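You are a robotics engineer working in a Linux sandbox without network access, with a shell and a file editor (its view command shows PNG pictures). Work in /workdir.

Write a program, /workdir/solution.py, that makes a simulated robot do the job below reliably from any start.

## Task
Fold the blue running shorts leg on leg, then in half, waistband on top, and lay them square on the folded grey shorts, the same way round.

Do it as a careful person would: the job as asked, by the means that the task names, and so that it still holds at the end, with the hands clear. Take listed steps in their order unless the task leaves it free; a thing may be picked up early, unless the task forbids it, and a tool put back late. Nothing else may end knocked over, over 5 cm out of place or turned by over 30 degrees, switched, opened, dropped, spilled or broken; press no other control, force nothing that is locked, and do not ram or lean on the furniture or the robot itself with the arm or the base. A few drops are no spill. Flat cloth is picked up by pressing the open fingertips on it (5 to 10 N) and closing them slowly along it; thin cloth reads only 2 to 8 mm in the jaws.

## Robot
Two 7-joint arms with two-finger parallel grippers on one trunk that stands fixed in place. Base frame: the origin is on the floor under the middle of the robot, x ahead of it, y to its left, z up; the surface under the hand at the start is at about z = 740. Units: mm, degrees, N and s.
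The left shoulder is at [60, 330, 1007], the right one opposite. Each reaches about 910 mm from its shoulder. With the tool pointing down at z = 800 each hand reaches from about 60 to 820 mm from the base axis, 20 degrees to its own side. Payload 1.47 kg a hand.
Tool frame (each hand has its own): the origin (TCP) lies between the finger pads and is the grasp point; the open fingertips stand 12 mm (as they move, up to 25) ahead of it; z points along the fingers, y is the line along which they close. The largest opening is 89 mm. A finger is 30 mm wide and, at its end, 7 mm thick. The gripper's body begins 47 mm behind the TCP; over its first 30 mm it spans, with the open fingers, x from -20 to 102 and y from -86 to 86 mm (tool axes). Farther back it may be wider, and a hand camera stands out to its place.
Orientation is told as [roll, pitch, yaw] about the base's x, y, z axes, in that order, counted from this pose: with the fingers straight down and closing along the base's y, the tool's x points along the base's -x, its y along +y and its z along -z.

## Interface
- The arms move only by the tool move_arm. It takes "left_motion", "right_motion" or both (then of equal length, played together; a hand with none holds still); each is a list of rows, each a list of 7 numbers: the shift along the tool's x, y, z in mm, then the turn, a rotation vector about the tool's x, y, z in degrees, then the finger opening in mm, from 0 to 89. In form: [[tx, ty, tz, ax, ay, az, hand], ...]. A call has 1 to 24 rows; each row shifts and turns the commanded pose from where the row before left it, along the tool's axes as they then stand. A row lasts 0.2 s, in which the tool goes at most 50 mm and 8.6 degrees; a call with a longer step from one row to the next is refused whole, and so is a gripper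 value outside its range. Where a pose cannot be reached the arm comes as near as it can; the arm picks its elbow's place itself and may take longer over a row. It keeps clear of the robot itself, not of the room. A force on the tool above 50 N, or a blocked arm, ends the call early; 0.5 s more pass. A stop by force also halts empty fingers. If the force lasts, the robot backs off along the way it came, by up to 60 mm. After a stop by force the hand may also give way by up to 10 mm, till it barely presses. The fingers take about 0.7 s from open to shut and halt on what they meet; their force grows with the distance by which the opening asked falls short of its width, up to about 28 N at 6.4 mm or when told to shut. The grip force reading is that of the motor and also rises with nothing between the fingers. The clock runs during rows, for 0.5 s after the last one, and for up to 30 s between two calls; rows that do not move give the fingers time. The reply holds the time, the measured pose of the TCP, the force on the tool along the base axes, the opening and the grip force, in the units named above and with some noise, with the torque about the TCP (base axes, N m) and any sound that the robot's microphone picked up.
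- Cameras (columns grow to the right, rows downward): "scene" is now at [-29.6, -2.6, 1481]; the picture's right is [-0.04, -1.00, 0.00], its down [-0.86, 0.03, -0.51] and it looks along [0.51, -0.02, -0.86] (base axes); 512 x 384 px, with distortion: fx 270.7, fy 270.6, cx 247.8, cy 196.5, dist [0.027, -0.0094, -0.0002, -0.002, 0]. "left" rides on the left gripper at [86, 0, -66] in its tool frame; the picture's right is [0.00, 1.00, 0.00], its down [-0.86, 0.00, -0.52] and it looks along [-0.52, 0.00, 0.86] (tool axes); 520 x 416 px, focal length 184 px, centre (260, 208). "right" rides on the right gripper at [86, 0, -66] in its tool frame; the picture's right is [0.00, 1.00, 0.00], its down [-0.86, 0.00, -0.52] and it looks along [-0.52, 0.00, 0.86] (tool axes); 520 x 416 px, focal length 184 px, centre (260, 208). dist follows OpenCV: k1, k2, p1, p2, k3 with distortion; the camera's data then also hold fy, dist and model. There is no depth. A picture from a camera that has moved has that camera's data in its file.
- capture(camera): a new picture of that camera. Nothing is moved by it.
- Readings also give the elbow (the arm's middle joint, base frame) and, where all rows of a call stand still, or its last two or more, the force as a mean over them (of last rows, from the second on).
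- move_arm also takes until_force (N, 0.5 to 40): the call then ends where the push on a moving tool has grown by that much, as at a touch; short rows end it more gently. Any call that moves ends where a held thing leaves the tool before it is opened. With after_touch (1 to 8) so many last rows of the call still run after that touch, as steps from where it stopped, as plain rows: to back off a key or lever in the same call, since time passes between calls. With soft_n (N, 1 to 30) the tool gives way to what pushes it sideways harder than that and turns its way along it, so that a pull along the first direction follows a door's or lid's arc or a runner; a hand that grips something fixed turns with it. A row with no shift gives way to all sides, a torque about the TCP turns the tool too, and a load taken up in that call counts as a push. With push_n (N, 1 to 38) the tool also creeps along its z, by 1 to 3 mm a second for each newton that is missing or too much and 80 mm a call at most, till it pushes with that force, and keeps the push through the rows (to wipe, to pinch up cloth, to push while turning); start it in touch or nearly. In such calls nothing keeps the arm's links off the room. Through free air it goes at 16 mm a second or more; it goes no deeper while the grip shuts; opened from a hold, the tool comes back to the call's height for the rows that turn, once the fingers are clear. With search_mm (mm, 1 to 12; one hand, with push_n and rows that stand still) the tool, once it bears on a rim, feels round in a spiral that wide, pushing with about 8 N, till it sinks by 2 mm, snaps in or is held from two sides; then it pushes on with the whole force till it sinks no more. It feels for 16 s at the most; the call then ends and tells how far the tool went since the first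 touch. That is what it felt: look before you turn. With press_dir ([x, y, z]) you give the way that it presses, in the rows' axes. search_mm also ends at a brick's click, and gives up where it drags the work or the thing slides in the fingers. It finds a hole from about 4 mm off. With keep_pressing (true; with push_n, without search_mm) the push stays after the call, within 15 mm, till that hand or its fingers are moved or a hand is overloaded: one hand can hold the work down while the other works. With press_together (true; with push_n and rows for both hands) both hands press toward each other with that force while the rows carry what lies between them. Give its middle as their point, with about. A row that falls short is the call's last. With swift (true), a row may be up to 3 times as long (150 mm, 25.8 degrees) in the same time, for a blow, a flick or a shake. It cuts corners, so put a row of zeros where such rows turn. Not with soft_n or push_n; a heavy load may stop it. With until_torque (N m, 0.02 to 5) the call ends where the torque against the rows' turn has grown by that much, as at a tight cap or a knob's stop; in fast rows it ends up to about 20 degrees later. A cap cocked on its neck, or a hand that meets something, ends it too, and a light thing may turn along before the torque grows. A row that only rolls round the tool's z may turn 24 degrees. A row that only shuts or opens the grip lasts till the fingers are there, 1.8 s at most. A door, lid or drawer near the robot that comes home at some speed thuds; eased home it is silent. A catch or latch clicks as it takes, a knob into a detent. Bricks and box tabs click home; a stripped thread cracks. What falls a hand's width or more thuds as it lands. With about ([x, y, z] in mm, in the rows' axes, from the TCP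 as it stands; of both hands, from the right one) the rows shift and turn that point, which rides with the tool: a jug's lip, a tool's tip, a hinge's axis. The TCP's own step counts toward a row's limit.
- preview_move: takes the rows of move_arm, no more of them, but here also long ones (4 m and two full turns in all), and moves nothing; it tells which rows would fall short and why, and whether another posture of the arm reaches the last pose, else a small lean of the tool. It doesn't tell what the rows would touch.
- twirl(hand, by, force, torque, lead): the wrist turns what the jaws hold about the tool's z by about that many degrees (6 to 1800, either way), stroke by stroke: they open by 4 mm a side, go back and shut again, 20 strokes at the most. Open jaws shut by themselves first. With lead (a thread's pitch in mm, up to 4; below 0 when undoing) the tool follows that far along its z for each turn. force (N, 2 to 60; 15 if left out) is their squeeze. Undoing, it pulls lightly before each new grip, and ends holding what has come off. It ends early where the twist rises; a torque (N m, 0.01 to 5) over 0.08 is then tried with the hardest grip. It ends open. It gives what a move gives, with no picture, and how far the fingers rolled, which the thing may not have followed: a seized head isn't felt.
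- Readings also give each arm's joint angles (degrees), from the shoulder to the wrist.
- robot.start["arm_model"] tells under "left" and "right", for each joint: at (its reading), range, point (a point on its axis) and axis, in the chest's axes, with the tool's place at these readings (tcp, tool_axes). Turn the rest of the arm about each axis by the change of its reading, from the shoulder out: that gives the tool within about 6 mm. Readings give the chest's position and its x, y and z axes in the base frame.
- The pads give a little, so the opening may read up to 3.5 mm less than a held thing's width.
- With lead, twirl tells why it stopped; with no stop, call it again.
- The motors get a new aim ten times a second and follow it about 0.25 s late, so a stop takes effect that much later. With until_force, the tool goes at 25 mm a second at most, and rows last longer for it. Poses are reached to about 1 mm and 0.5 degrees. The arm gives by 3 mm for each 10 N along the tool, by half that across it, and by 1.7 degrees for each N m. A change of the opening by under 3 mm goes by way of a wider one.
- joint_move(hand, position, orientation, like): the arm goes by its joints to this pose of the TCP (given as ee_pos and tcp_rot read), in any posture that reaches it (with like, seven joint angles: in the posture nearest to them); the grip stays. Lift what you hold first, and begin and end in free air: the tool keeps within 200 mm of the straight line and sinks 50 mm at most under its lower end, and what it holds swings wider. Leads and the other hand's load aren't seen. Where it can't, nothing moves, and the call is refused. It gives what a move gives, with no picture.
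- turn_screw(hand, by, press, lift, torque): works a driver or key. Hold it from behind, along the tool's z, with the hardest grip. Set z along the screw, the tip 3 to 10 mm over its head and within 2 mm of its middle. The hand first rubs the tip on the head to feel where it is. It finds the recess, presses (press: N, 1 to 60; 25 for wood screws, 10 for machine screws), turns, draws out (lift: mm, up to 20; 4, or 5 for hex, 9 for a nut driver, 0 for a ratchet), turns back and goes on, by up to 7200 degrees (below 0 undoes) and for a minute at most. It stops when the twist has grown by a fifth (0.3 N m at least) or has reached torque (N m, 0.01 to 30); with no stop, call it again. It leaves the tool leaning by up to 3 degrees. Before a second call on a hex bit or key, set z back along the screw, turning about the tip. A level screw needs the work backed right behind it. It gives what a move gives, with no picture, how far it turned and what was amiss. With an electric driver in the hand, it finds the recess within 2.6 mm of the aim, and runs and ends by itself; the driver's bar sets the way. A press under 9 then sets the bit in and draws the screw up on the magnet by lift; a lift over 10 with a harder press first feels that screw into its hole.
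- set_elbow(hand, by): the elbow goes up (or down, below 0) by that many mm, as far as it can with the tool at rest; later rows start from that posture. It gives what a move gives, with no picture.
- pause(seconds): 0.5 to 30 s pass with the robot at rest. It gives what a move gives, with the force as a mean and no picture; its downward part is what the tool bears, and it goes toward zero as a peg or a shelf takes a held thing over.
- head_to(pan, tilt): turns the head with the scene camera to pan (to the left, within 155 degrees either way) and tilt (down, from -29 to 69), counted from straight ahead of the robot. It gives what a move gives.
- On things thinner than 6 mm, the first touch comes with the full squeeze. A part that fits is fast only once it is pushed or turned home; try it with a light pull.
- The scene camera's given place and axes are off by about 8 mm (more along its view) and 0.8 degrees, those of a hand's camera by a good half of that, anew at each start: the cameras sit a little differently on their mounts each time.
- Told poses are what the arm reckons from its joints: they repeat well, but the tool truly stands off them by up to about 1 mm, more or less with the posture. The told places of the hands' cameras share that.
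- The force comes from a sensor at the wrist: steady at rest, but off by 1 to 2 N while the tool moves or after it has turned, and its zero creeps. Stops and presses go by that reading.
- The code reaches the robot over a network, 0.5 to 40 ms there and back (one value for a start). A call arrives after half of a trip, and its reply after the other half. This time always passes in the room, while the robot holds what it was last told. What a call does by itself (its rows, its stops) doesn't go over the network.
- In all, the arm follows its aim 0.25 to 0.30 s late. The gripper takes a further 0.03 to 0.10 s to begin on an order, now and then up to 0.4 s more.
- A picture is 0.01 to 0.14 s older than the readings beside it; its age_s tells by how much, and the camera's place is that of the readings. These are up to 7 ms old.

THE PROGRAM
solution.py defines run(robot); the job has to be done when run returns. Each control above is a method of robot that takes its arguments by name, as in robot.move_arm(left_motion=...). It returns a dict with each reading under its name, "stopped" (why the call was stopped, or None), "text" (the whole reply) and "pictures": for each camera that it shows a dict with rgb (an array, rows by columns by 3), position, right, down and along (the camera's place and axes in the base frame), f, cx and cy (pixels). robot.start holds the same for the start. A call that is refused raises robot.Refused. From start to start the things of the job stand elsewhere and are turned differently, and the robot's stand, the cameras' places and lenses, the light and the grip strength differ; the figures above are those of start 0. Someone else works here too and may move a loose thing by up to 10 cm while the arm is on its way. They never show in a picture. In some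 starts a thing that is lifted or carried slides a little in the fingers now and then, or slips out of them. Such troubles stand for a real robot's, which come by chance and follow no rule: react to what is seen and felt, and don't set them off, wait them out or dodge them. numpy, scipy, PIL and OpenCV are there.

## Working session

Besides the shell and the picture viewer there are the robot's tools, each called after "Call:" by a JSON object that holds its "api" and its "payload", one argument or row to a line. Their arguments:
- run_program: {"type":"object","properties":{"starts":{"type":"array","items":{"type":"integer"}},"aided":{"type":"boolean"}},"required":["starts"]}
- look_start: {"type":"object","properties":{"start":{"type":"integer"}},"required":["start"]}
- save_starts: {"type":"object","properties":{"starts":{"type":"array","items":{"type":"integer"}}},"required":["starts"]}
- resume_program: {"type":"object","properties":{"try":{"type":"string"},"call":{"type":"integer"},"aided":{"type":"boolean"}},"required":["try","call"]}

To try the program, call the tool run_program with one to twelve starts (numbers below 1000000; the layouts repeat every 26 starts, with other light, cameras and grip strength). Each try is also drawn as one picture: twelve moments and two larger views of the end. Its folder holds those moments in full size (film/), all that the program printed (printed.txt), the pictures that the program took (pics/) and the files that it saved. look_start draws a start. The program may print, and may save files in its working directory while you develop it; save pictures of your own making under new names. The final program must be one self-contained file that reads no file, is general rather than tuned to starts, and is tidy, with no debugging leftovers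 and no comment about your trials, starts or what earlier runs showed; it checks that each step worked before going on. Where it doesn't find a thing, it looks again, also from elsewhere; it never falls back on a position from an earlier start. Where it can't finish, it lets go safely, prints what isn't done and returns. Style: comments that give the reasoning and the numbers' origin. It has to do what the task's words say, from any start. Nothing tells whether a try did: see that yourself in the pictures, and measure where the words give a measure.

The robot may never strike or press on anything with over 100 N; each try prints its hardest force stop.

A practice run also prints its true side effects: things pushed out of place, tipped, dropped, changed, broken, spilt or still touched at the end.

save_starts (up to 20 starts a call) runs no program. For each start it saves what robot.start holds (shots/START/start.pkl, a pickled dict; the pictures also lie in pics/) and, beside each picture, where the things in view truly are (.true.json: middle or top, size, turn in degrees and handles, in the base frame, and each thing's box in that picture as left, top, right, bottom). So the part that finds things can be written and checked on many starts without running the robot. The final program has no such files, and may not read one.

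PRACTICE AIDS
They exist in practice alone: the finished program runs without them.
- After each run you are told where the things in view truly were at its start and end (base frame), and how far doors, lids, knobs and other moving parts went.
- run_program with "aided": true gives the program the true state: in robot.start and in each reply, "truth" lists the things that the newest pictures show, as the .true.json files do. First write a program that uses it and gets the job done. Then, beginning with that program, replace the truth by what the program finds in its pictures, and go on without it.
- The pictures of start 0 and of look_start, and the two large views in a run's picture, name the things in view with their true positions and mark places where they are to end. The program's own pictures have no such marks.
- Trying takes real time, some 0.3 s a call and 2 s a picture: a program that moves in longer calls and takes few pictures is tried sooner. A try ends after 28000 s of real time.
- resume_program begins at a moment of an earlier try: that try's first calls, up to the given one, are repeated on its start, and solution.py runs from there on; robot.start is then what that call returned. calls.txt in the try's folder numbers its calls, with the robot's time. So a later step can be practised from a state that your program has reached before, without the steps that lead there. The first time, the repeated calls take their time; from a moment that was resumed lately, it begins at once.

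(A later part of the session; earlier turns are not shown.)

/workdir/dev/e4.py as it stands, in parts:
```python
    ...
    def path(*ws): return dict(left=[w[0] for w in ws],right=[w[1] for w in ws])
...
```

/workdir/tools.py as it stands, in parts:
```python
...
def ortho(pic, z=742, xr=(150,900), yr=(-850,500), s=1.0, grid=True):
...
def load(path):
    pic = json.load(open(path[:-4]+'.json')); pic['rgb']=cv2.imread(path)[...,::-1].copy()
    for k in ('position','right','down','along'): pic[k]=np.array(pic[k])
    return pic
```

```bash
cd /workdir && ls . dev runs && cat dev/lib.py && cat dev/kin.py && cat tools.py
```

```text
.:
dev
mont.py
pics
runs
shots
solution.py
start0
tools.py

dev:
e1.py
e2.py
e3.py
e4.py
kin.py
lib.py
model.py

runs:
002_start1
004_start4
005_start4
006_start4
007_start4
008_start4
009_start4
import numpy as np, cv2, time
from scipy.spatial.transform import Rotation as Rot
R0=np.diag([-1.,1,-1])
HANDS=('left','right')
def rv(v): return Rot.from_rotvec(np.radians(np.asarray(v,float))).as_matrix()
def orient(yaw, tilt=0, toward=0):
    """fingers down, turned by yaw, then leaned so that they point toward azimuth"""
    a=np.radians(toward)
    return rv(tilt*np.array([np.sin(a),-np.cos(a),0]))@rv([0,0,yaw])@R0
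def rpy(R): return Rot.from_matrix(R@R0.T).as_euler('xyz',degrees=True)
class Bot:
    def __init__(s,robot):
        s.r=robot; s.last=robot.start if 'left_ee_pos' in robot.start else robot.pause(seconds=0.5)
        s.grip={h:float(s.last[h+'_opening']) for h in HANDS}
        s.grip={h:(0 if g<9 else min(89,g)) for h,g in s.grip.items()}
    def pose(s,h):
        return np.array(s.last[h+'_ee_pos'],float), Rot.from_euler('xyz',s.last[h+'_tcp_rot'],degrees=True).as_matrix()@R0
    def rows(s,paths,step=40,turn=7.5,nmin=1):
        n=len(next(iter(paths.values())))
        cur={h:(*s.pose(h),s.grip[h]) for h in paths}
        out={h:[] for h in paths}
        for i in range(n):
            k=nmin; seg={}
            for h in paths:
                w=paths[h][i]; p,R,g=cur[h]
                q=np.asarray(w[0],float) if w[0] is not None else p
                Q=w[1] if len(w)>1 and w[1] is not None else R
                g2=w[2] if len(w)>2 else g
                a=Rot.from_matrix(R.T@Q).as_rotvec(degrees=True)
                k=max(k,int(np.ceil(np.linalg.norm(q-p)/step)),int(np.ceil(np.linalg.norm(a)/turn)))
                seg[h]=(q,Q,g2,a)
            for h in paths:
                p,R,g=cur[h]; q,Q,g2,a=seg[h]
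                for j in range(k):
                    out[h].append([*map(float,(R@rv(a*j/k)).T@(q-p)/k),*map(float,a/k),float(np.clip(g+(g2-g)*(j+1)/k,0,89))])
                cur[h]=(q,Q,g2)
        return out
    def play(s,rows,**kw):
        n=len(next(iter(rows.values())))
        for i in range(0,n,24):
            t=time.time()
            s.last=s.r.move_arm(**{h+'_motion':rows[h][i:i+24] for h in rows},**kw)
            for h in rows: s.grip[h]=rows[h][i:i+24][-1][6]
            s.show('%.0fs'%(time.time()-t),rows.keys())
            if 'out of reach' in s.last['text']: raise Exception('reach')
            if s.last['stopped']: break
        return s.last
    def show(s,tag,hs=HANDS):
        L=s.last
        print(tag,'t',L['time_s'],*[f"{h[0]} {L[h+'_ee_pos']} {L[h+'_tcp_rot']} F{L[h+'_ft_force']} o{L[h+'_opening']} g{L[h+'_grasp_force']} q{[round(v) for v in L[h+'_joint angles']]}" for h in hs],(L['stopped'] or '')[:75])
        ex=[l for l in L['text'].split('\n') if not l.startswith(('time_s','left_','right_','chest','head','left joints','right joints'))]
        if ex and not L['stopped']: print('   ',ex)
    def go(s,step=40,turn=7.5,nmin=1,kw={},**paths):
        paths={h:(v if isinstance(v,list) else [v]) for h,v in paths.items()}
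        return s.play(s.rows(paths,step,turn,nmin),**kw)
    def preview(s,**paths):
        paths={h:(v if isinstance(v,list) else [v]) for h,v in paths.items()}
        rows=s.rows(paths,4000,179)
        return s.r.preview_move(**{h+'_motion':rows[h] for h in rows})['text']
    def cap(s,*cams):
        for c in cams:
            r=s.r.capture(camera=c)
        for t in r.get('truth',[]):
            if 'blue' in t['name']: print('  truth',{k:v for k,v in t.items() if k not in('name','box','corners')})
        return r['pictures'][c]
    def jm(s,h,p,R,j3=0):
        if not hasattr(s,'arms'): s.arms={k:Arm(MODEL,k) for k in HANDS}
        a=np.degrees(np.arctan2(p[1]-(330 if h=='left' else -330),p[0]-60))*(1 if h=='right' else -1)
        sol=[s.arms[h].ik(np.array(p,float),R,[a,20,0,90,0,70,j7],j3) for j7 in (-120,0,120)]
        q=min(sol,key=lambda x:x[1]+abs(x[0][6])*.001)[0]
        t=time.time()
        s.last=s.r.joint_move(hand=h,position=[float(v) for v in p],orientation=[float(v) for v in rpy(R)],like=[float(v) for v in q])
        s.show('jm %.0fs'%(time.time()-t),[h]); print('   like',np.round(q))
    def pinch(s,h,p,R,o=46,n=6,push=7,z0=None):
        s.go(**{h:([p[0],p[1],z0 or p[2]+15],R,o)})
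        s.go(**{h:([p[0],p[1],p[2]-20],R)},step=10,kw=dict(until_force=4))
        s.go(**{h:(None,None,0)},nmin=n,kw=dict(push_n=push))
        for i in range(3):
            if not s.last['stopped']: break
            s.grip[h]=s.last[h+'_opening']
            s.go(**{h:(None,None,0)},nmin=max(1,int(s.grip[h]/8)),kw=dict(push_n=push))
Z=np.array([0,0,1.])
def ori(ang,psi,phi):
    return rv([0,0,ang])@rv([0,-phi,0])@orient(90,psi,-90)
def G(p,R,corner=0):
    return (np.asarray(p,float)-R@[-15*corner,0,25],R)
class Arm:
    def __init__(s,start,h):
        m=start['arm_model'][h]
        C=np.array(start['chest axes'],float).T; c=np.array(start['chest position'],float)
        s.at=np.array(m['at']); s.range=np.array(m['range'])
        s.axis=np.array(m['axis'])@C.T; s.axis/=np.linalg.norm(s.axis,axis=1)[:,None]
        s.point=np.array(m['point'])@C.T+c
        s.tcp=C@np.array(m['tcp'])+c; s.R=C@np.array(m['tool_axes']).T
    def fk(s,q):
        R=np.eye(3); t=np.zeros(3); pts=[]; ax=[]
        for a,p,d in zip(s.axis,s.point,np.asarray(q)-s.at):
            pts.append(R@p+t); ax.append(R@a)
            Q=rv(a*d); t=R@(p-Q@p)+t; R=R@Q
        return R@s.tcp+t, R@s.R, np.array(pts), np.array(ax)
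    def ik(s,p,R,q0,j3=None,it=150):
        q=np.array(q0,float)
        for _ in range(it):
            t,Q,pts,ax=s.fk(q)
            e=np.r_[(p-t)/300,Rot.from_matrix(R@Q.T).as_rotvec()]
            J=np.vstack([np.cross(ax,t-pts).T/300,ax.T])
            if j3 is not None:
                e=np.r_[e,0.1*np.radians(j3-q[2])]; J=np.vstack([J,0.1*np.eye(7)[2]])
            d=np.degrees(np.linalg.solve(J.T@J+1e-3*np.eye(7),J.T@e))
            q=np.clip(q+d*min(1,15/max(abs(d).max(),1e-9)),s.range[:,0]+2,s.range[:,1]-2)
            if abs(d).max()<.01: break
        t,Q,_,_=s.fk(q)
        return q,np.linalg.norm(t-p)
def stretch(h,p,R):
    S=np.array([60,330 if h=='left' else -330,1007.]); z=R[:,2]
    d=np.asarray(p)-247*z-S; a=d@z
    return np.hypot(a,np.linalg.norm(d-a*z)-76)
import cv2, numpy as np, json, pickle
def project(pic, P):
    d = np.asarray(P, float) - np.asarray(pic['position'])
    z = d @ np.asarray(pic['along']); 
    zz = np.maximum(z,1e-3)
    x = d @ np.asarray(pic['right']) / zz; y = d @ np.asarray(pic['down']) / zz
    if pic.get('dist') is not None:
        k1,k2,p1,p2,k3 = pic['dist']; r2 = x*x+y*y
        g = 1+k1*r2+k2*r2*r2+k3*r2**3
        x, y = x*g+2*p1*x*y+p2*(r2+2*x*x), y*g+p1*(r2+2*y*y)+2*p2*x*y
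        z = np.where(r2>3,-1,z)
    u = pic['cx']+pic['f']*x; v = pic['cy']+pic.get('fy',pic['f'])*y
    return np.where(z>1,u,-1e4), np.where(z>1,v,-1e4)
def ortho(pic, z=742, xr=(150,900), yr=(-850,500), s=1.0, grid=True):
    xs = np.arange(xr[1], xr[0], -s); ys = np.arange(yr[1], yr[0], -s)
    X,Y = np.meshgrid(xs,ys,indexing='ij')
    u,v = project(pic, np.stack([X,Y,np.full_like(X,z)],-1))
    im = cv2.remap(pic['rgb'], u.astype('f4'), v.astype('f4'), cv2.INTER_CUBIC)
    im = im[...,::-1].copy()
    if grid:
        for x in range(int(np.ceil(xr[0]/100)*100), int(xr[1]), 100):
            r=int((xr[1]-x)/s); cv2.putText(im,str(x),(2,r),0,0.4,(0,255,255),1)
            for y in range(int(np.ceil(yr[0]/100)*100), int(yr[1]), 100):
                c=int((yr[1]-y)/s); cv2.drawMarker(im,(c,r),(0,255,255),0,7,1)
        for y in range(int(np.ceil(yr[0]/100)*100), int(yr[1]), 100):
            c=int((yr[1]-y)/s); cv2.putText(im,str(y),(c-10,12),0,0.4,(0,255,255),1)
    return im
def load(path):
    pic = json.load(open(path[:-4]+'.json')); pic['rgb']=cv2.imread(path)[...,::-1].copy()
    for k in ('position','right','down','along'): pic[k]=np.array(pic[k])
    return pic
```

```bash
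cd /workdir && cat dev/e2.py && echo ------- && cat dev/e4.py && echo ------ && cat /tmp/c.py && cat mont.py
```

```text
def run(robot):
    b=Bot(robot)
    b.go(left=([480,480,1000],orient(0),46),right=([430,-100,1000],None,46))
    b.jm('right',[287,301,850],orient(2))
    b.pinch('right',[287,301,765],orient(2))
    b.go(right=([287,296,790],orient(2,35,92)))
    b.jm('left',[713,200,850],orient(182))
    b.pinch('left',[713,200,765],orient(182))
    b.cap('left','right')
    a=np.array([np.cos(np.radians(2)),np.sin(np.radians(2)),0]); l=np.array([-a[1],a[0],0]); Z=np.array([0,0,1.])
    c=np.array([503,110,742.])
    def P(al,la,h): return c+a*al+l*la+Z*h
    H,W=-205,216; rH,rW=290,178
    L=[(P(W,rW-100-5,50),orient(182)),(P(W,rW-10,70),orient(182))]
    R=[(P(H,rH-100-5,70),orient(2,35,92)),(P(H,rH-15,100),orient(2,35,92))]
    b.go(left=L,right=R,step=25)
    b.cap('scene')
    L=[];R=[]
    for t in (45,67,90,113,135,155,170):
        s_,c_=np.sin(np.radians(t)),np.cos(np.radians(t)); f=(t-20)/150
        L.append((P(W,rW*c_*.97,28+rW*s_*.85),orient(182,30*f,2)))
        R.append((P(H,rH*c_*.97,28+rH*s_*.85),orient(2,35*(1-f),92)))
    print(b.preview(left=L,right=R))
    b.go(left=L[:3],right=R[:3],step=30)
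    b.cap('scene','left','right')
    b.go(left=L[3:]+[(P(W,-rW,32),orient(182,30,2))],right=R[3:]+[(P(H,-rH,35),orient(2))],step=30)
    b.cap('scene','left','right')
    b.go(left=(None,None,46),right=(None,None,46),nmin=2)
    b.go(left=(P(W,-rW,110),),right=(P(H,-rH,110),))
    b.cap('left','right')
    b.go(left=([480,420,1000],orient(182)),right=([400,-350,1000],))
    b.cap('scene','left','right')
-------
def run(robot):
    b=Bot(robot)
    a=rv([0,0,2])[:,0]; l=rv([0,0,2])[:,1]
    E=np.array([480,107,742.])   # left edge at fold line
    tL,tR=32,250
    RL=ori(2,40,0); RR=ori(2,0,0)
    b.jm('left',*G(E-tL*l+100*Z,RL,1))
    b.jm('right',*G(E-tR*l+100*Z,RR))
    b.go(left=(*G(E-tL*l+30*Z,RL,1),56),right=(*G(E-tR*l+30*Z,RR),56))
    b.go(left=G(E-tL*l-10*Z,RL,1),step=10,kw=dict(until_force=4))
    b.go(right=G(E-tR*l-10*Z,RR),step=10,kw=dict(until_force=4))
    b.go(left=(None,None,0),right=(None,None,0),nmin=7,kw=dict(push_n=7))
    for i in range(3):
        if not b.last['stopped']: break
        for h in HANDS: b.grip[h]=b.last[h+'_opening']
        b.go(left=(None,None,0),right=(None,None,0),nmin=3,kw=dict(push_n=7))
    b.cap('left','right')
    b.go(left=G(E-tL*l+80*Z,RL,1),right=G(E-tR*l+80*Z,RR),step=20)
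    b.cap('left','right')
    b.go(left=G(E-tL*l+330*Z,RL,1),right=G(E-tR*l+330*Z,RR),step=30)
    b.cap('left','right','scene')
    ang=15; a=rv([0,0,ang])[:,0]; l=rv([0,0,ang])[:,1]
    O=np.array([442,-521,772.])-139*a+155*l
    def W(s,h,f,D=0):
        return G(O+s*a-(tL-D)*l+h*Z,ori(ang,40,f),1), G(O+s*a-(tR-D)*l+h*Z,ori(ang,0,f))
    def path(*ws): return dict(left=[w[0] for w in ws],right=[w[1] for w in ws])
    ws=[W(310,300,30),W(300,275,30),W(230,200,30),W(130,105,25),W(60,50,15),W(25,18,10)]
    print(b.preview(**path(*ws)))
    b.go(**path(ws[0]),step=30)
    b.cap('left','right','scene')
    b.go(**path(*ws[1:4]),step=25)
    b.cap('left','right','scene')
    b.go(**path(*ws[4:]),step=20)
    b.cap('left','right','scene')
    b.go(left=(None,None,50),right=(None,None,50),nmin=2)
    b.go(**path(W(15,90,10)),step=25)
    b.cap('left','right')
    b.go(left=([450,100,950],))
    b.jm('right',[420,-520,1000],orient(0))
    b.cap('left','right','scene')
------
import sys; sys.path.insert(0,'/workdir')
from tools import *
from scipy.spatial.transform import Rotation as Rot
np.set_printoptions(precision=2,suppress=True,linewidth=200)
def tips(rgb):
    out=[]
    for sgn in (-1,1):
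        u0=260+sgn*88
        win=cv2.resize(rgb[228:300,u0-35:u0+35].max(2).astype('f4'),None,fx=4,fy=4,interpolation=cv2.INTER_CUBIC)
        win=cv2.GaussianBlur(win,(0,0),3)
        lev=np.median(win[4*55:4*65,4*30:4*40]); bg=np.percentile(win[:4*10],30)
        m=(win<lev+0.45*(bg-lev)).astype('u1')
        m=cv2.morphologyEx(m,cv2.MORPH_OPEN,np.ones((15,15),'u1'))
        n,lab=cv2.connectedComponents(m); m=lab==lab[4*60,4*35]
        r,c=np.nonzero(m); top=r.min()
        k=(r>=top+8)&(r<=top+24)
        out.append([u0-35+(c[k].mean()+.5)/4-.5,228+top/4-.5])
    return np.array(out)
def back(p,uv,z):
    d=p['along']+p['right']*(uv[0]-p['cx'])/p['f']+p['down']*(uv[1]-p['cy'])/p['f']
    return p['position']+d*(z-p['position'][2])/d[2]
rows=[]
for i in range(26):
    d=pickle.load(open(f'shots/{i}/start.pkl','rb'))
    tr=[t for t in json.load(open(f'shots/{i}/pics/000_scene.true.json'))['things'] if 'blue' in t['name']][0]
    sh=np.array([0,tr['centre'][1]-10,0])
    for h in ('left','right'):
        p=d['pictures'][h]; T=tips(p['rgb']); rows.append((i,h,p,T,sh))
TT=np.array([r[3] for r in rows]); print(TT.mean(0),TT.std(0)); M=TT.mean(0)
def corr(p,T,roll):
    sep=M[1,0]-M[0,0]; D=104.
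    def pos(T):
        z=D*sep/(T[1,0]-T[0,0]); c=T.mean(0)
        return np.array([(c[0]-260)/184.2*z,(c[1]-208)/184.2*z,z])
    e=pos(M)-pos(T); q=dict(p)
    q['position']=p['position']+e[0]*p['right']+e[1]*p['down']+e[2]*p['along']
    a=np.arctan2(T[1,1]-T[0,1],T[1,0]-T[0,0])*roll
    q['right']=np.cos(a)*p['right']-np.sin(a)*p['down']; q['down']=np.sin(a)*p['right']+np.cos(a)*p['down']
    q['position']=q['position']-(pos(T)[1]*np.sin(a))*p['right']
    return q,e
def feat(p,sh):
    im=ortho(p,743,(200,800),(-400+sh[1],400+sh[1]),1,False).astype('f4')
    b=cv2.GaussianBlur(im[...,0]-im[...,2],(0,0),1); m=b>18; val=im.sum(2)>0
    out=[]
    # crotch apex x, gap centre y at x=400, side edges at x=600
    col=m[250:400,392]; out.append(800-250-np.argmin(col)+.5)
    row=m[400]; a=395
    while not row[a]: a-=1
    c=395
    while not row[c]: c+=1
    out.append(400-(a+c)/2)
    row=np.nonzero(m[200])[0]
    out.append(400-row[0] if val[200,row[0]-8] else np.nan); out.append(400-row[-1] if val[200,min(799,row[-1]+8)] else np.nan)
    for cc in (300,500):
        r=np.nonzero(m[:,cc])[0][-1]; out.append(800-r if val[min(599,r+6),cc] else np.nan)
    return out
for name,f in (('raw',lambda p,T:p),('tips',lambda p,T:corr(p,T,0)[0]),('tips+roll',lambda p,T:corr(p,T,1)[0])):
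    F=np.array([feat(f(r[2],r[3]),r[4]) for r in rows])
    print(name,np.nanmedian(F,0),1.48*np.nanmedian(abs(F-np.nanmedian(F,0)),0),np.nanstd(F,0))
E=np.array([corr(r[2],r[3],0)[1] for r in rows]); print(E.std(0),abs(E).max(0))
import sys,glob,cv2,numpy as np,os
# mont.py run [pattern] [cols] [scale] [from] [to]
run=sys.argv[1]; pat=sys.argv[2] if len(sys.argv)>2 else 'pics/*.png'; cols=int(sys.argv[3]) if len(sys.argv)>3 else 3
sc=float(sys.argv[4]) if len(sys.argv)>4 else 1
d=sorted(glob.glob(f'runs/{run}*'))[0]
fs=[f for f in sorted(glob.glob(d+'/'+pat)) if not os.path.basename(f).startswith('000')]
if len(sys.argv)>5: fs=fs[int(sys.argv[5]):int(sys.argv[6])]
ims=[]
for f in fs:
    im=cv2.imread(f); im=cv2.resize(im,(int(520*sc),int(520*sc*im.shape[0]/im.shape[1])),interpolation=cv2.INTER_AREA if sc<1 else cv2.INTER_CUBIC)
    im=(255*(im/255.)**0.8).astype('u1')
    cv2.putText(im,os.path.basename(f)[:-4],(4,16),0,0.55,(0,255,255),2); ims.append(im)
H=max(i.shape[0] for i in ims)
ims=[np.pad(i,((0,H-i.shape[0]),(0,0),(0,0))) for i in ims]
while len(ims)%cols: ims.append(ims[0]*0)
cv2.imwrite('pics/m.png',np.vstack([np.hstack(ims[i:i+cols]) for i in range(0,len(ims),cols)])); print(len(fs))
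```

View /workdir/start0/pics/000_scene.png

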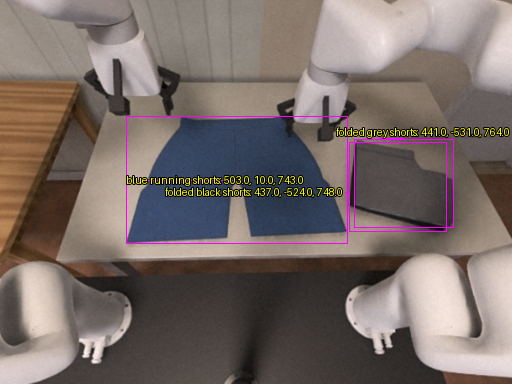

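```bash
cd /workdir && ls runs/009_start4 runs/009_start4/pics runs/006_start4/pics; cat shots/0/pics/000_scene.true.json | head -c 3000; python3 mont.py 009 'pics/*.png' 4 0.8
```

```text
runs/006_start4/pics:
000_left.json
000_left.png
000_right.json
000_right.png
000_scene.json
000_scene.png
014_left.json
014_left.png
015_right.json
015_right.png
017_scene.json
017_scene.png
020_scene.json
020_scene.png
021_left.json
021_left.png
022_right.json
022_right.png
024_scene.json
024_scene.png
025_left.json
025_left.png
026_right.json
026_right.png
029_left.json
029_left.png
030_right.json
030_right.png
033_scene.json
033_scene.png
034_left.json
034_left.png
035_right.json
035_right.png

runs/009_start4:
calls.txt
film
film.png
pics
printed.txt
solution.py

runs/009_start4/pics:
045_left.json
045_left.png
046_right.json
046_right.png
049_left.json
049_left.png
050_right.json
050_right.png
052_left.json
052_left.png
053_right.json
053_right.png
054_scene.json
054_scene.png
057_left.json
057_left.png
058_right.json
058_right.png
059_scene.json
059_scene.png
061_left.json
061_left.png
062_right.json
062_right.png
063_scene.json
063_scene.png
065_left.json
065_left.png
066_right.json
066_right.png
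067_scene.json
067_scene.png
070_left.json
070_left.png
071_right.json
071_right.png
075_left.json
075_left.png
076_right.json
076_right.png
077_scene.json
077_scene.png
{"time_s": 0.0, "things": [{"name": "blue running shorts", "centre": [503.0, 10.0, 743.0], "corners": [[276.0, -315.0, 746.0], [751.0, -180.0, 747.0], [737.0, 212.0, 751.0], [254.0, 319.0, 746.0]], "top_z": 758.0, "own_corners": [[254.0, 319.0, 746.0], [276.0, -315.0, 746.0], [751.0, -180.0, 747.0], [737.0, 212.0, 751.0]], "lies_open": 1.0, "neck": [745.0, 18.0, 742.0], "box": [126, 116, 347, 243]}, {"name": "folded grey shorts", "centre": [441.0, -531.0, 764.0], "size": [317.0, 278.0, 16.0], "yaw": -106.0, "tilt": 0, "foot_top_z": [756.0, 772.0], "box": [354, 139, 453, 227]}, {"name": "folded black shorts", "centre": [437.0, -524.0, 748.0], "size": [317.0, 278.0, 16.0], "yaw": -108.0, "tilt": 0, "foot_top_z": [740.0, 756.0], "box": [349, 142, 446, 231]}]}21
```

View /workdir/pics/m.png

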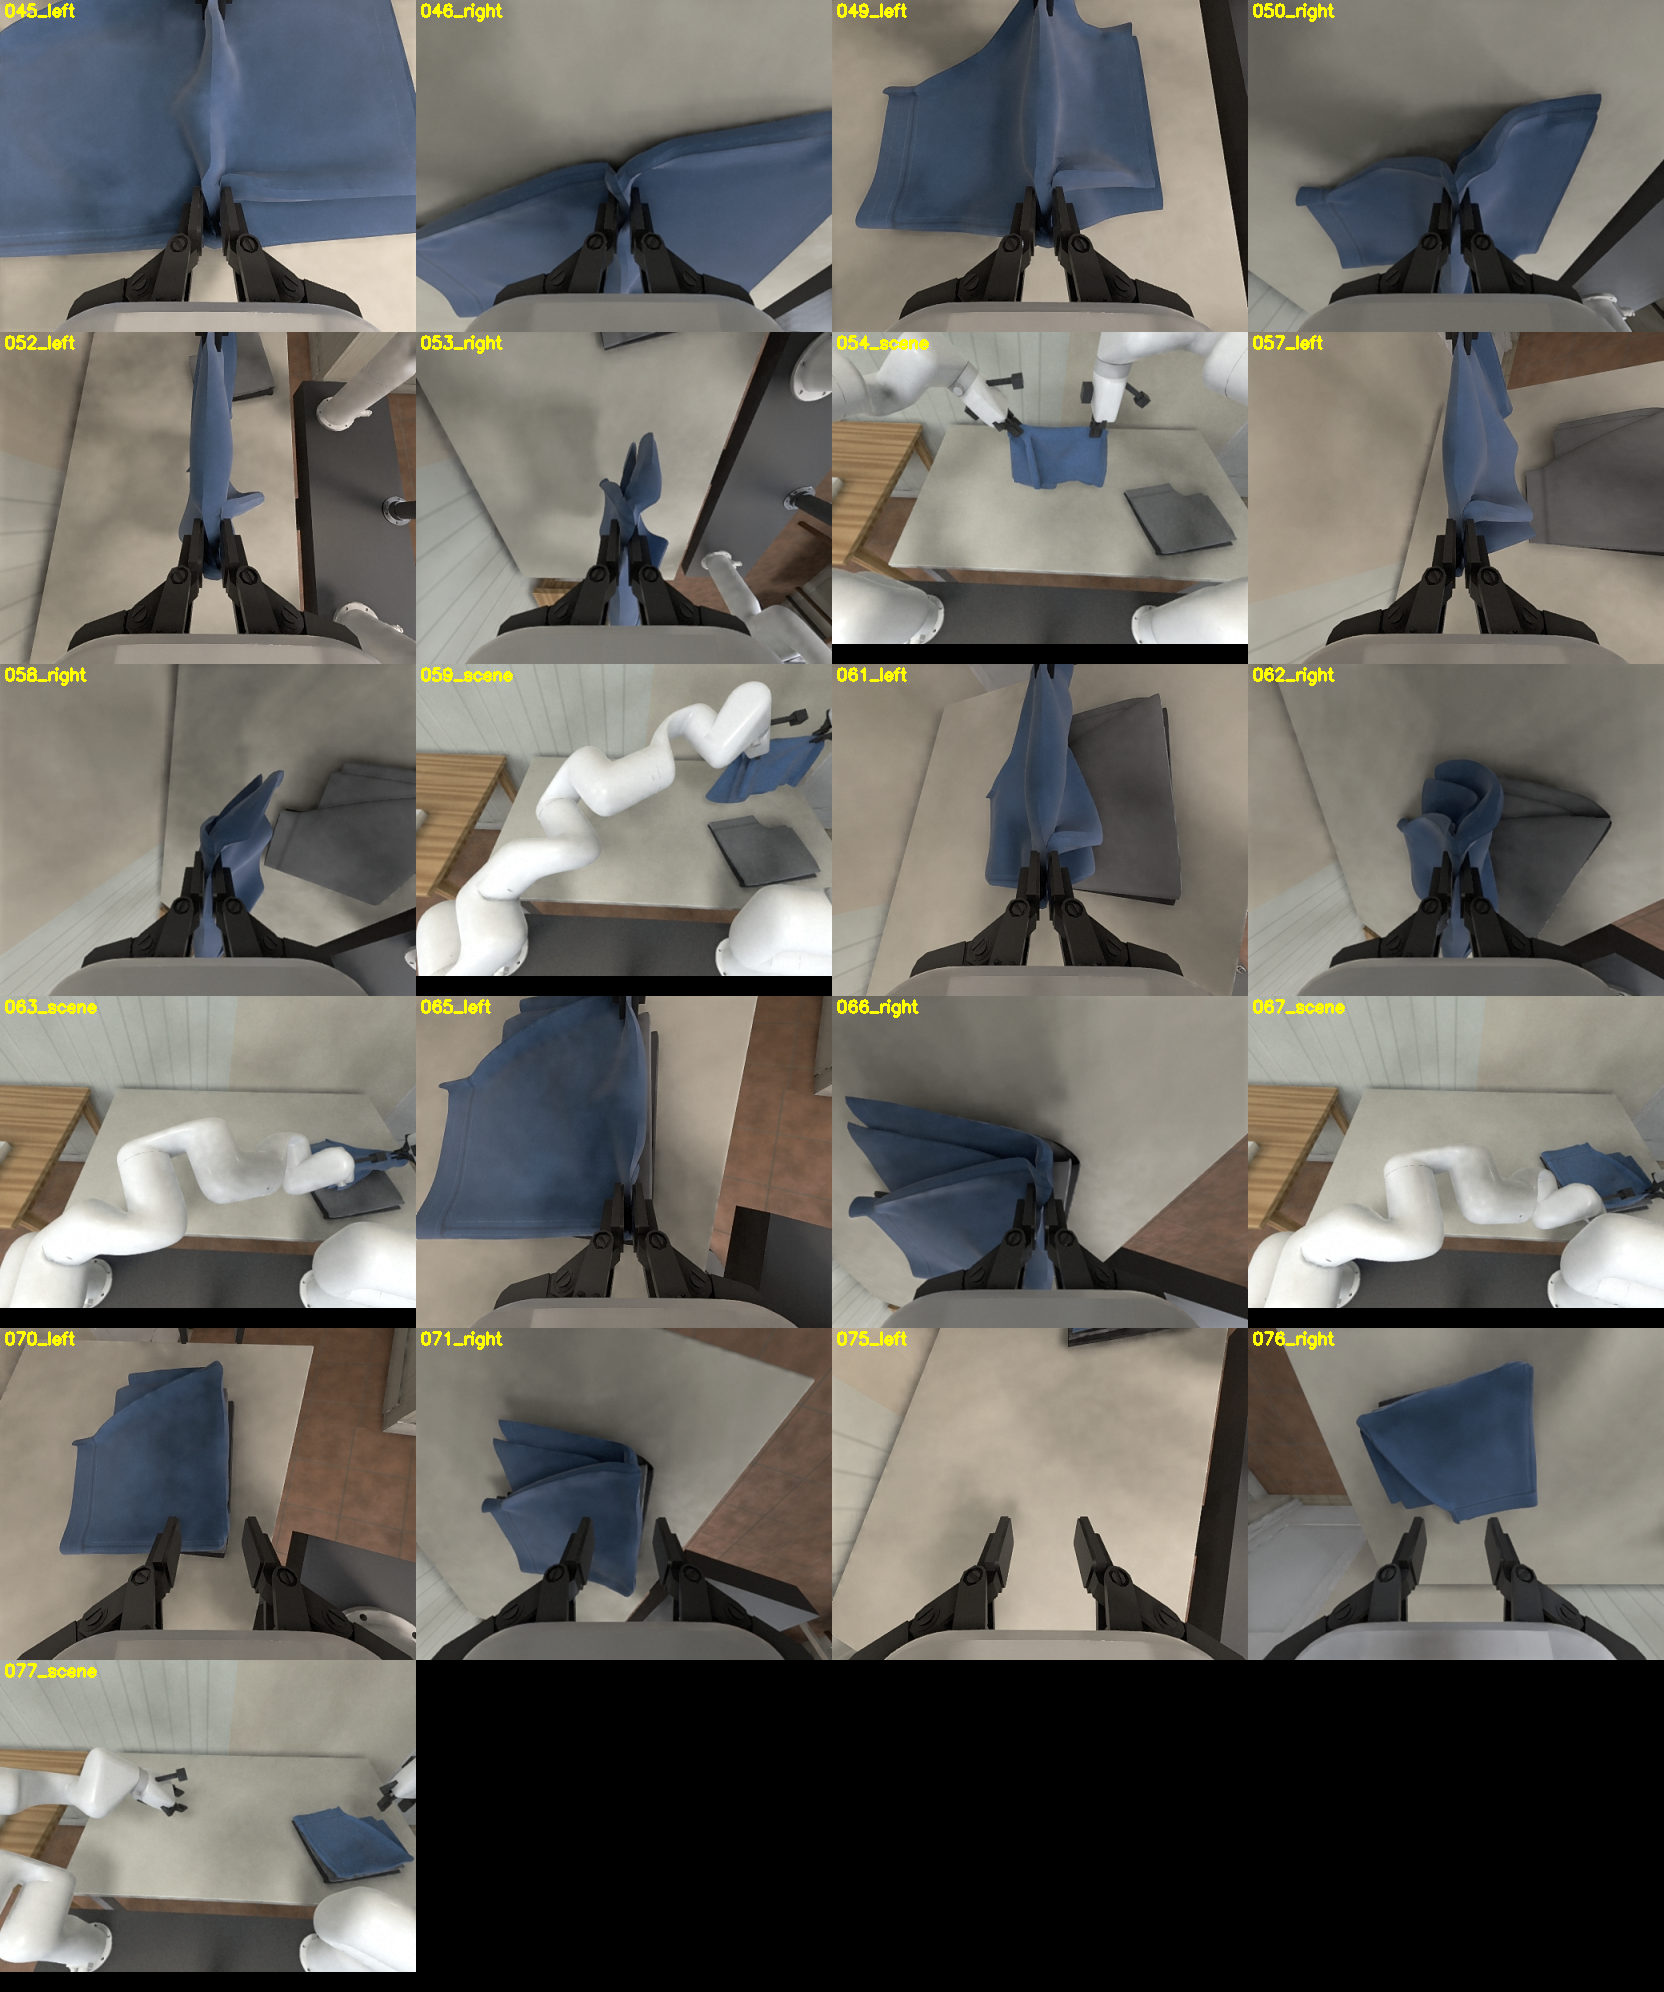

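```bash
cd /workdir && cat > /tmp/t.py <<'E'
import sys; sys.path.insert(0,'/workdir')
from tools import *
ims=[]
for i in range(26):
    d=pickle.load(open(f'shots/{i}/start.pkl','rb'))
    for h in ('left','right'):
        im=d['pictures'][h]['rgb'][215:340,130:390,::-1]
        ims.append((255*(im/255.)**0.6).astype('u1'))
ims=ims[:48]
cv2.imwrite('pics/m.png',np.vstack([np.hstack(ims[i:i+6]) for i in range(0,48,6)]))
d=pickle.load(open(f'shots/3/start.pkl','rb'))
im=d['pictures']['left']['rgb'][215:416,100:420,::-1]
cv2.imwrite('pics/m2.png',cv2.resize((255*(im/255.)**0.6).astype('u1'),None,fx=4,fy=4,interpolation=cv2.INTER_CUBIC))
E
python3 /tmp/t.py
```

```text
(no output)
```

View /workdir/pics/m.png

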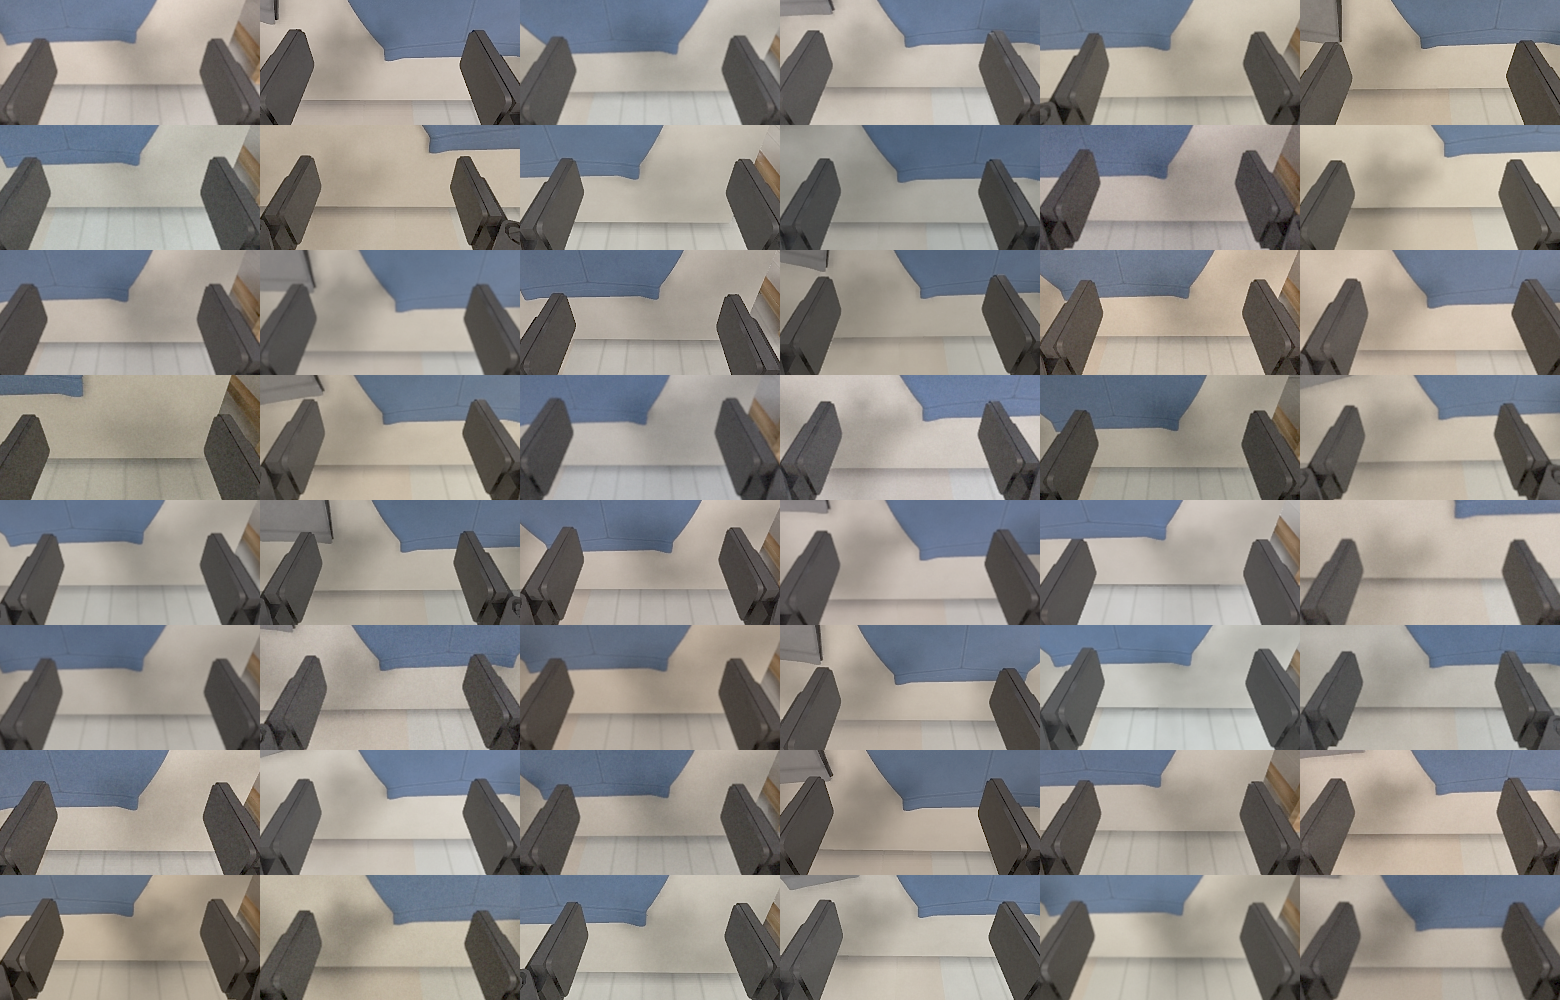

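View /workdir/pics/m2.png

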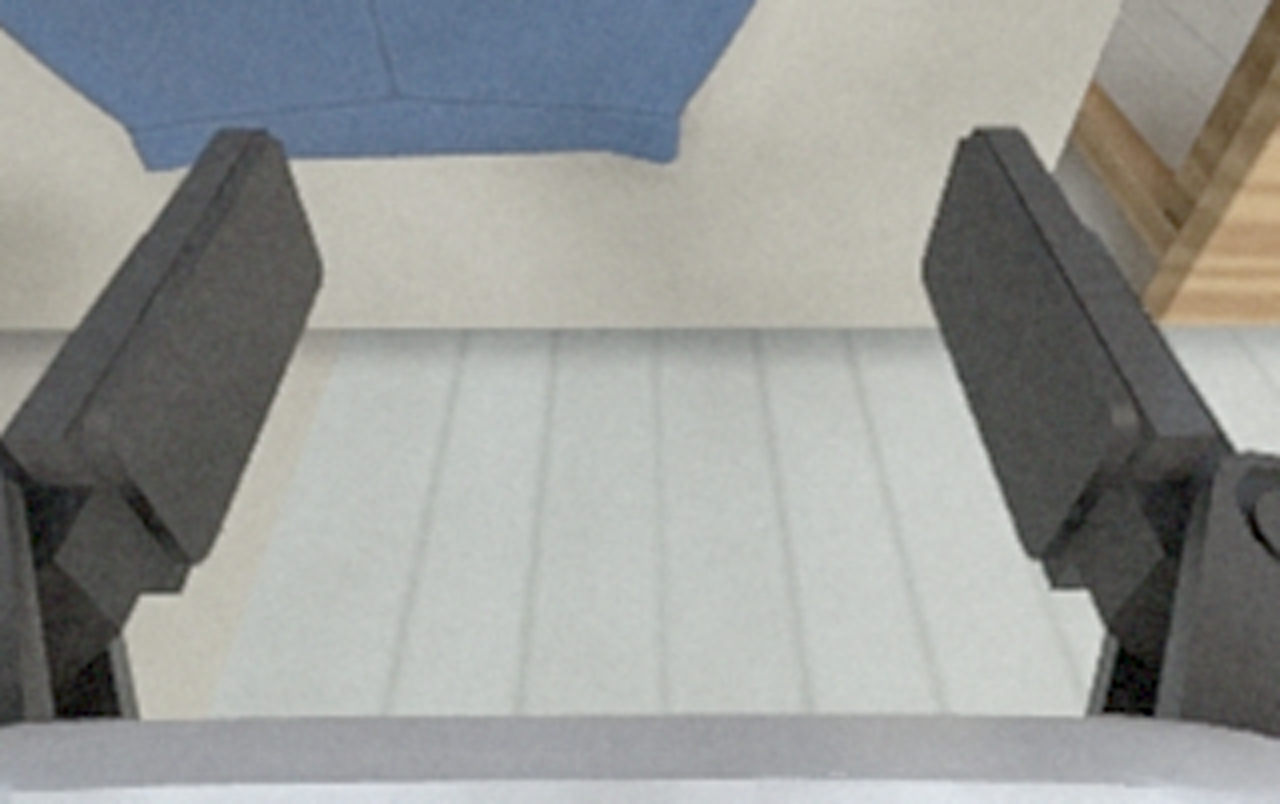

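```bash
cd /workdir && cat > /tmp/c.py <<'E'
import sys; sys.path.insert(0,'/workdir')
from tools import *
from scipy.spatial.transform import Rotation as Rot
from scipy import ndimage, optimize
np.set_printoptions(precision=2,suppress=True,linewidth=200)
R0=np.diag([-1.,1,-1])
def fit(pic,p,R,zt=12.,w=15,half=44.5,roll=True):
    # outline of fingers in tool frame
    pts=[];nrm=[]
    C=np.array([pic['right'],pic['down'],pic['along']])
    edges=[]
    for s in (-1,1):
        c=np.array([(w,s*(half+7),zt-14),(w,s*(half+7),zt),(w,s*half,zt),(-w,s*half,zt),(-w,s*half,zt-28)])
        c=(c@R.T+p-pic['position'])@C.T
        for a,b,n in zip(c[:-1],c[1:],(6,6,14,14)):
            q=a+np.linspace(.15,.85,n)[:,None]*(b-a)
            d=b[:2]/b[2]-a[:2]/a[2]; d/=np.linalg.norm(d)
            pts.append(q); nrm.append(np.tile(s*np.array([-d[1],d[0]]),(n,1)))
    pts=np.vstack(pts); nrm=np.vstack(nrm)
    g=np.log(cv2.GaussianBlur(pic['rgb'].max(2).astype('f4'),(0,0),0.8)+10)
    def uv(e,a=0):
        q=pts-e[...,None,:]
        u=q[...,:2]/q[...,2:]
        u=u@np.array([[np.cos(a),np.sin(a)],[-np.sin(a),np.cos(a)]])
        return u*pic['f']+[pic['cx'],pic['cy']]
    def score(e,a=0,d=1.2):
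        u=uv(e,a)
        f=lambda x: ndimage.map_coordinates(g,[x[...,1],x[...,0]],order=1)
        return np.tanh(2*(f(u+d*nrm)-f(u-d*nrm))).mean(-1)
    gr=np.stack(np.meshgrid(*[np.arange(-12,12.1,1.5)]*3),-1).reshape(-1,3)
    e=gr[np.argmax(score(gr,0,2.5))]
    x0=np.r_[e,0]
    r=optimize.minimize(lambda x:-score(x[:3],np.radians(x[3])*roll),x0,method='Nelder-Mead',options=dict(initial_simplex=np.vstack([x0,x0+np.diag([1,1,1,.5])]),xatol=.02,fatol=1e-5))
    return r.x,-r.fun,uv(r.x[:3],np.radians(r.x[3])*roll)
def corr(pic,x,k=1):
    q=dict(pic); C=np.array([pic['right'],pic['down'],pic['along']])
    q['position']=pic['position']+x[:3]@C
    a=np.radians(x[3])*k
    q['right']=np.cos(a)*C[0]-np.sin(a)*C[1]; q['down']=np.sin(a)*C[0]+np.cos(a)*C[1]
    return q
def feat(p,sh):
    im=ortho(p,743,(200,800),(-400+sh,400+sh),1,False).astype('f4')
    b=cv2.GaussianBlur(im[...,0]-im[...,2],(0,0),1); 
    val=cv2.erode((im.sum(2)>0).astype('u1'),np.ones((15,15)))>0
    hi=np.median(b[val&(b>25)]); lo=np.median(b[val&(b<10)])
    m=b>(hi+lo)/2
    out=[]
    def ray(r,c,dr,dc):
        s=m[r,c]
        while 0<r<599 and 0<c<799 and val[r,c] and m[r,c]==s: r+=dr;c+=dc
        if not val[r,c]: return np.nan
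        return 800-r if dr else 400-c
    out+= [ray(420,395,0,1),ray(420,395,0,-1)]
    out+= [ray(200,400,0,1),ray(200,400,0,-1),ray(450,500,0,1),ray(450,300,0,-1)]
    out+= [ray(400,500,1,0),ray(400,300,1,0),ray(200,400,-1,0)]
    return out
if __name__=='__main__':
  rows=[]
  for i in range(26):
    d=pickle.load(open(f'shots/{i}/start.pkl','rb'))
    tr=[t for t in json.load(open(f'shots/{i}/pics/000_scene.true.json'))['things'] if 'blue' in t['name']][0]
    for h in ('left','right'):
        p=d['pictures'][h]
        for k in ('position','right','down','along'): p[k]=np.array(p[k])
        P=np.array(d[h+'_ee_pos']); R=Rot.from_euler('xyz',d[h+'_tcp_rot'],degrees=True).as_matrix()@R0
        x,s,u=fit(p,P,R); x2,_,_=fit(p,P,R,roll=False); x2[3]=0
        rows.append((p,x,s,tr['centre'][1]-10,x2,u))
  X=np.array([r[1] for r in rows]); print(X.mean(0),X.std(0),abs(X).max(0)); print(np.array([r[2] for r in rows]))
  for name,f in (('raw',lambda r:r[0]),('tips',lambda r:corr(r[0],r[4])),('tips+roll',lambda r:corr(r[0],r[1]))):
    F=np.array([feat(f(r),r[3]) for r in rows],float)
    print(name,np.nanmedian(F,0),'\n   ',np.nanstd(F,0),(~np.isnan(F)).sum(0))
  r=rows[6]; im=cv2.resize((255*(r[0]['rgb'][...,::-1]/255.)**.6).astype('u1'),None,fx=4,fy=4,interpolation=cv2.INTER_CUBIC)
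  for u in r[5]: cv2.circle(im,(int(u[0]*4+2),int(u[1]*4+2)),2,(0,0,255),-1)
  cv2.imwrite('pics/m2.png',im[215*4:350*4,400:1680])
E
python3 /tmp/c.py
```

```text
[ 0.07 -0.03  1.69  0.03] [2.44 2.59 4.79 0.32] [ 5.05  7.19 11.94  0.8 ]
[0.9  0.94 0.89 0.86 0.89 0.93 0.91 0.94 0.9  0.91 0.89 0.93 0.89 0.83 0.95 0.89 0.9  0.88 0.91 0.86 0.86 0.89 0.9  0.88 0.91 0.88 0.91 0.88 0.92 0.87 0.87 0.9  0.88 0.92 0.9  0.87 0.92 0.92 0.91
 0.9  0.9  0.91 0.91 0.89 0.93 0.92 0.88 0.85 0.93 0.91 0.91 0.93]
raw [ -19.    29.  -242.   261.  -307.   314.   267.   260.5  739. ] 
    [ 4.65  4.33  6.78  6.64  3.55  4.71  4.5   4.43 20.09] [49 49 51 49 27 28 39 36 52]
tips [ -19.    29.  -242.   260.  -307.   314.   269.   261.5  738. ] 
    [ 2.95  3.01  3.96  4.11  2.54  2.32  1.77  2.29 18.37] [49 49 51 49 27 28 39 36 52]
tips+roll [ -19.    29.  -242.   260.  -307.   313.   269.   262.   738.5] 
    [ 2.17  2.1   3.53  2.98  1.57  1.12  1.79  2.05 17.88] [49 49 51 49 27 28 39 36 52]
```

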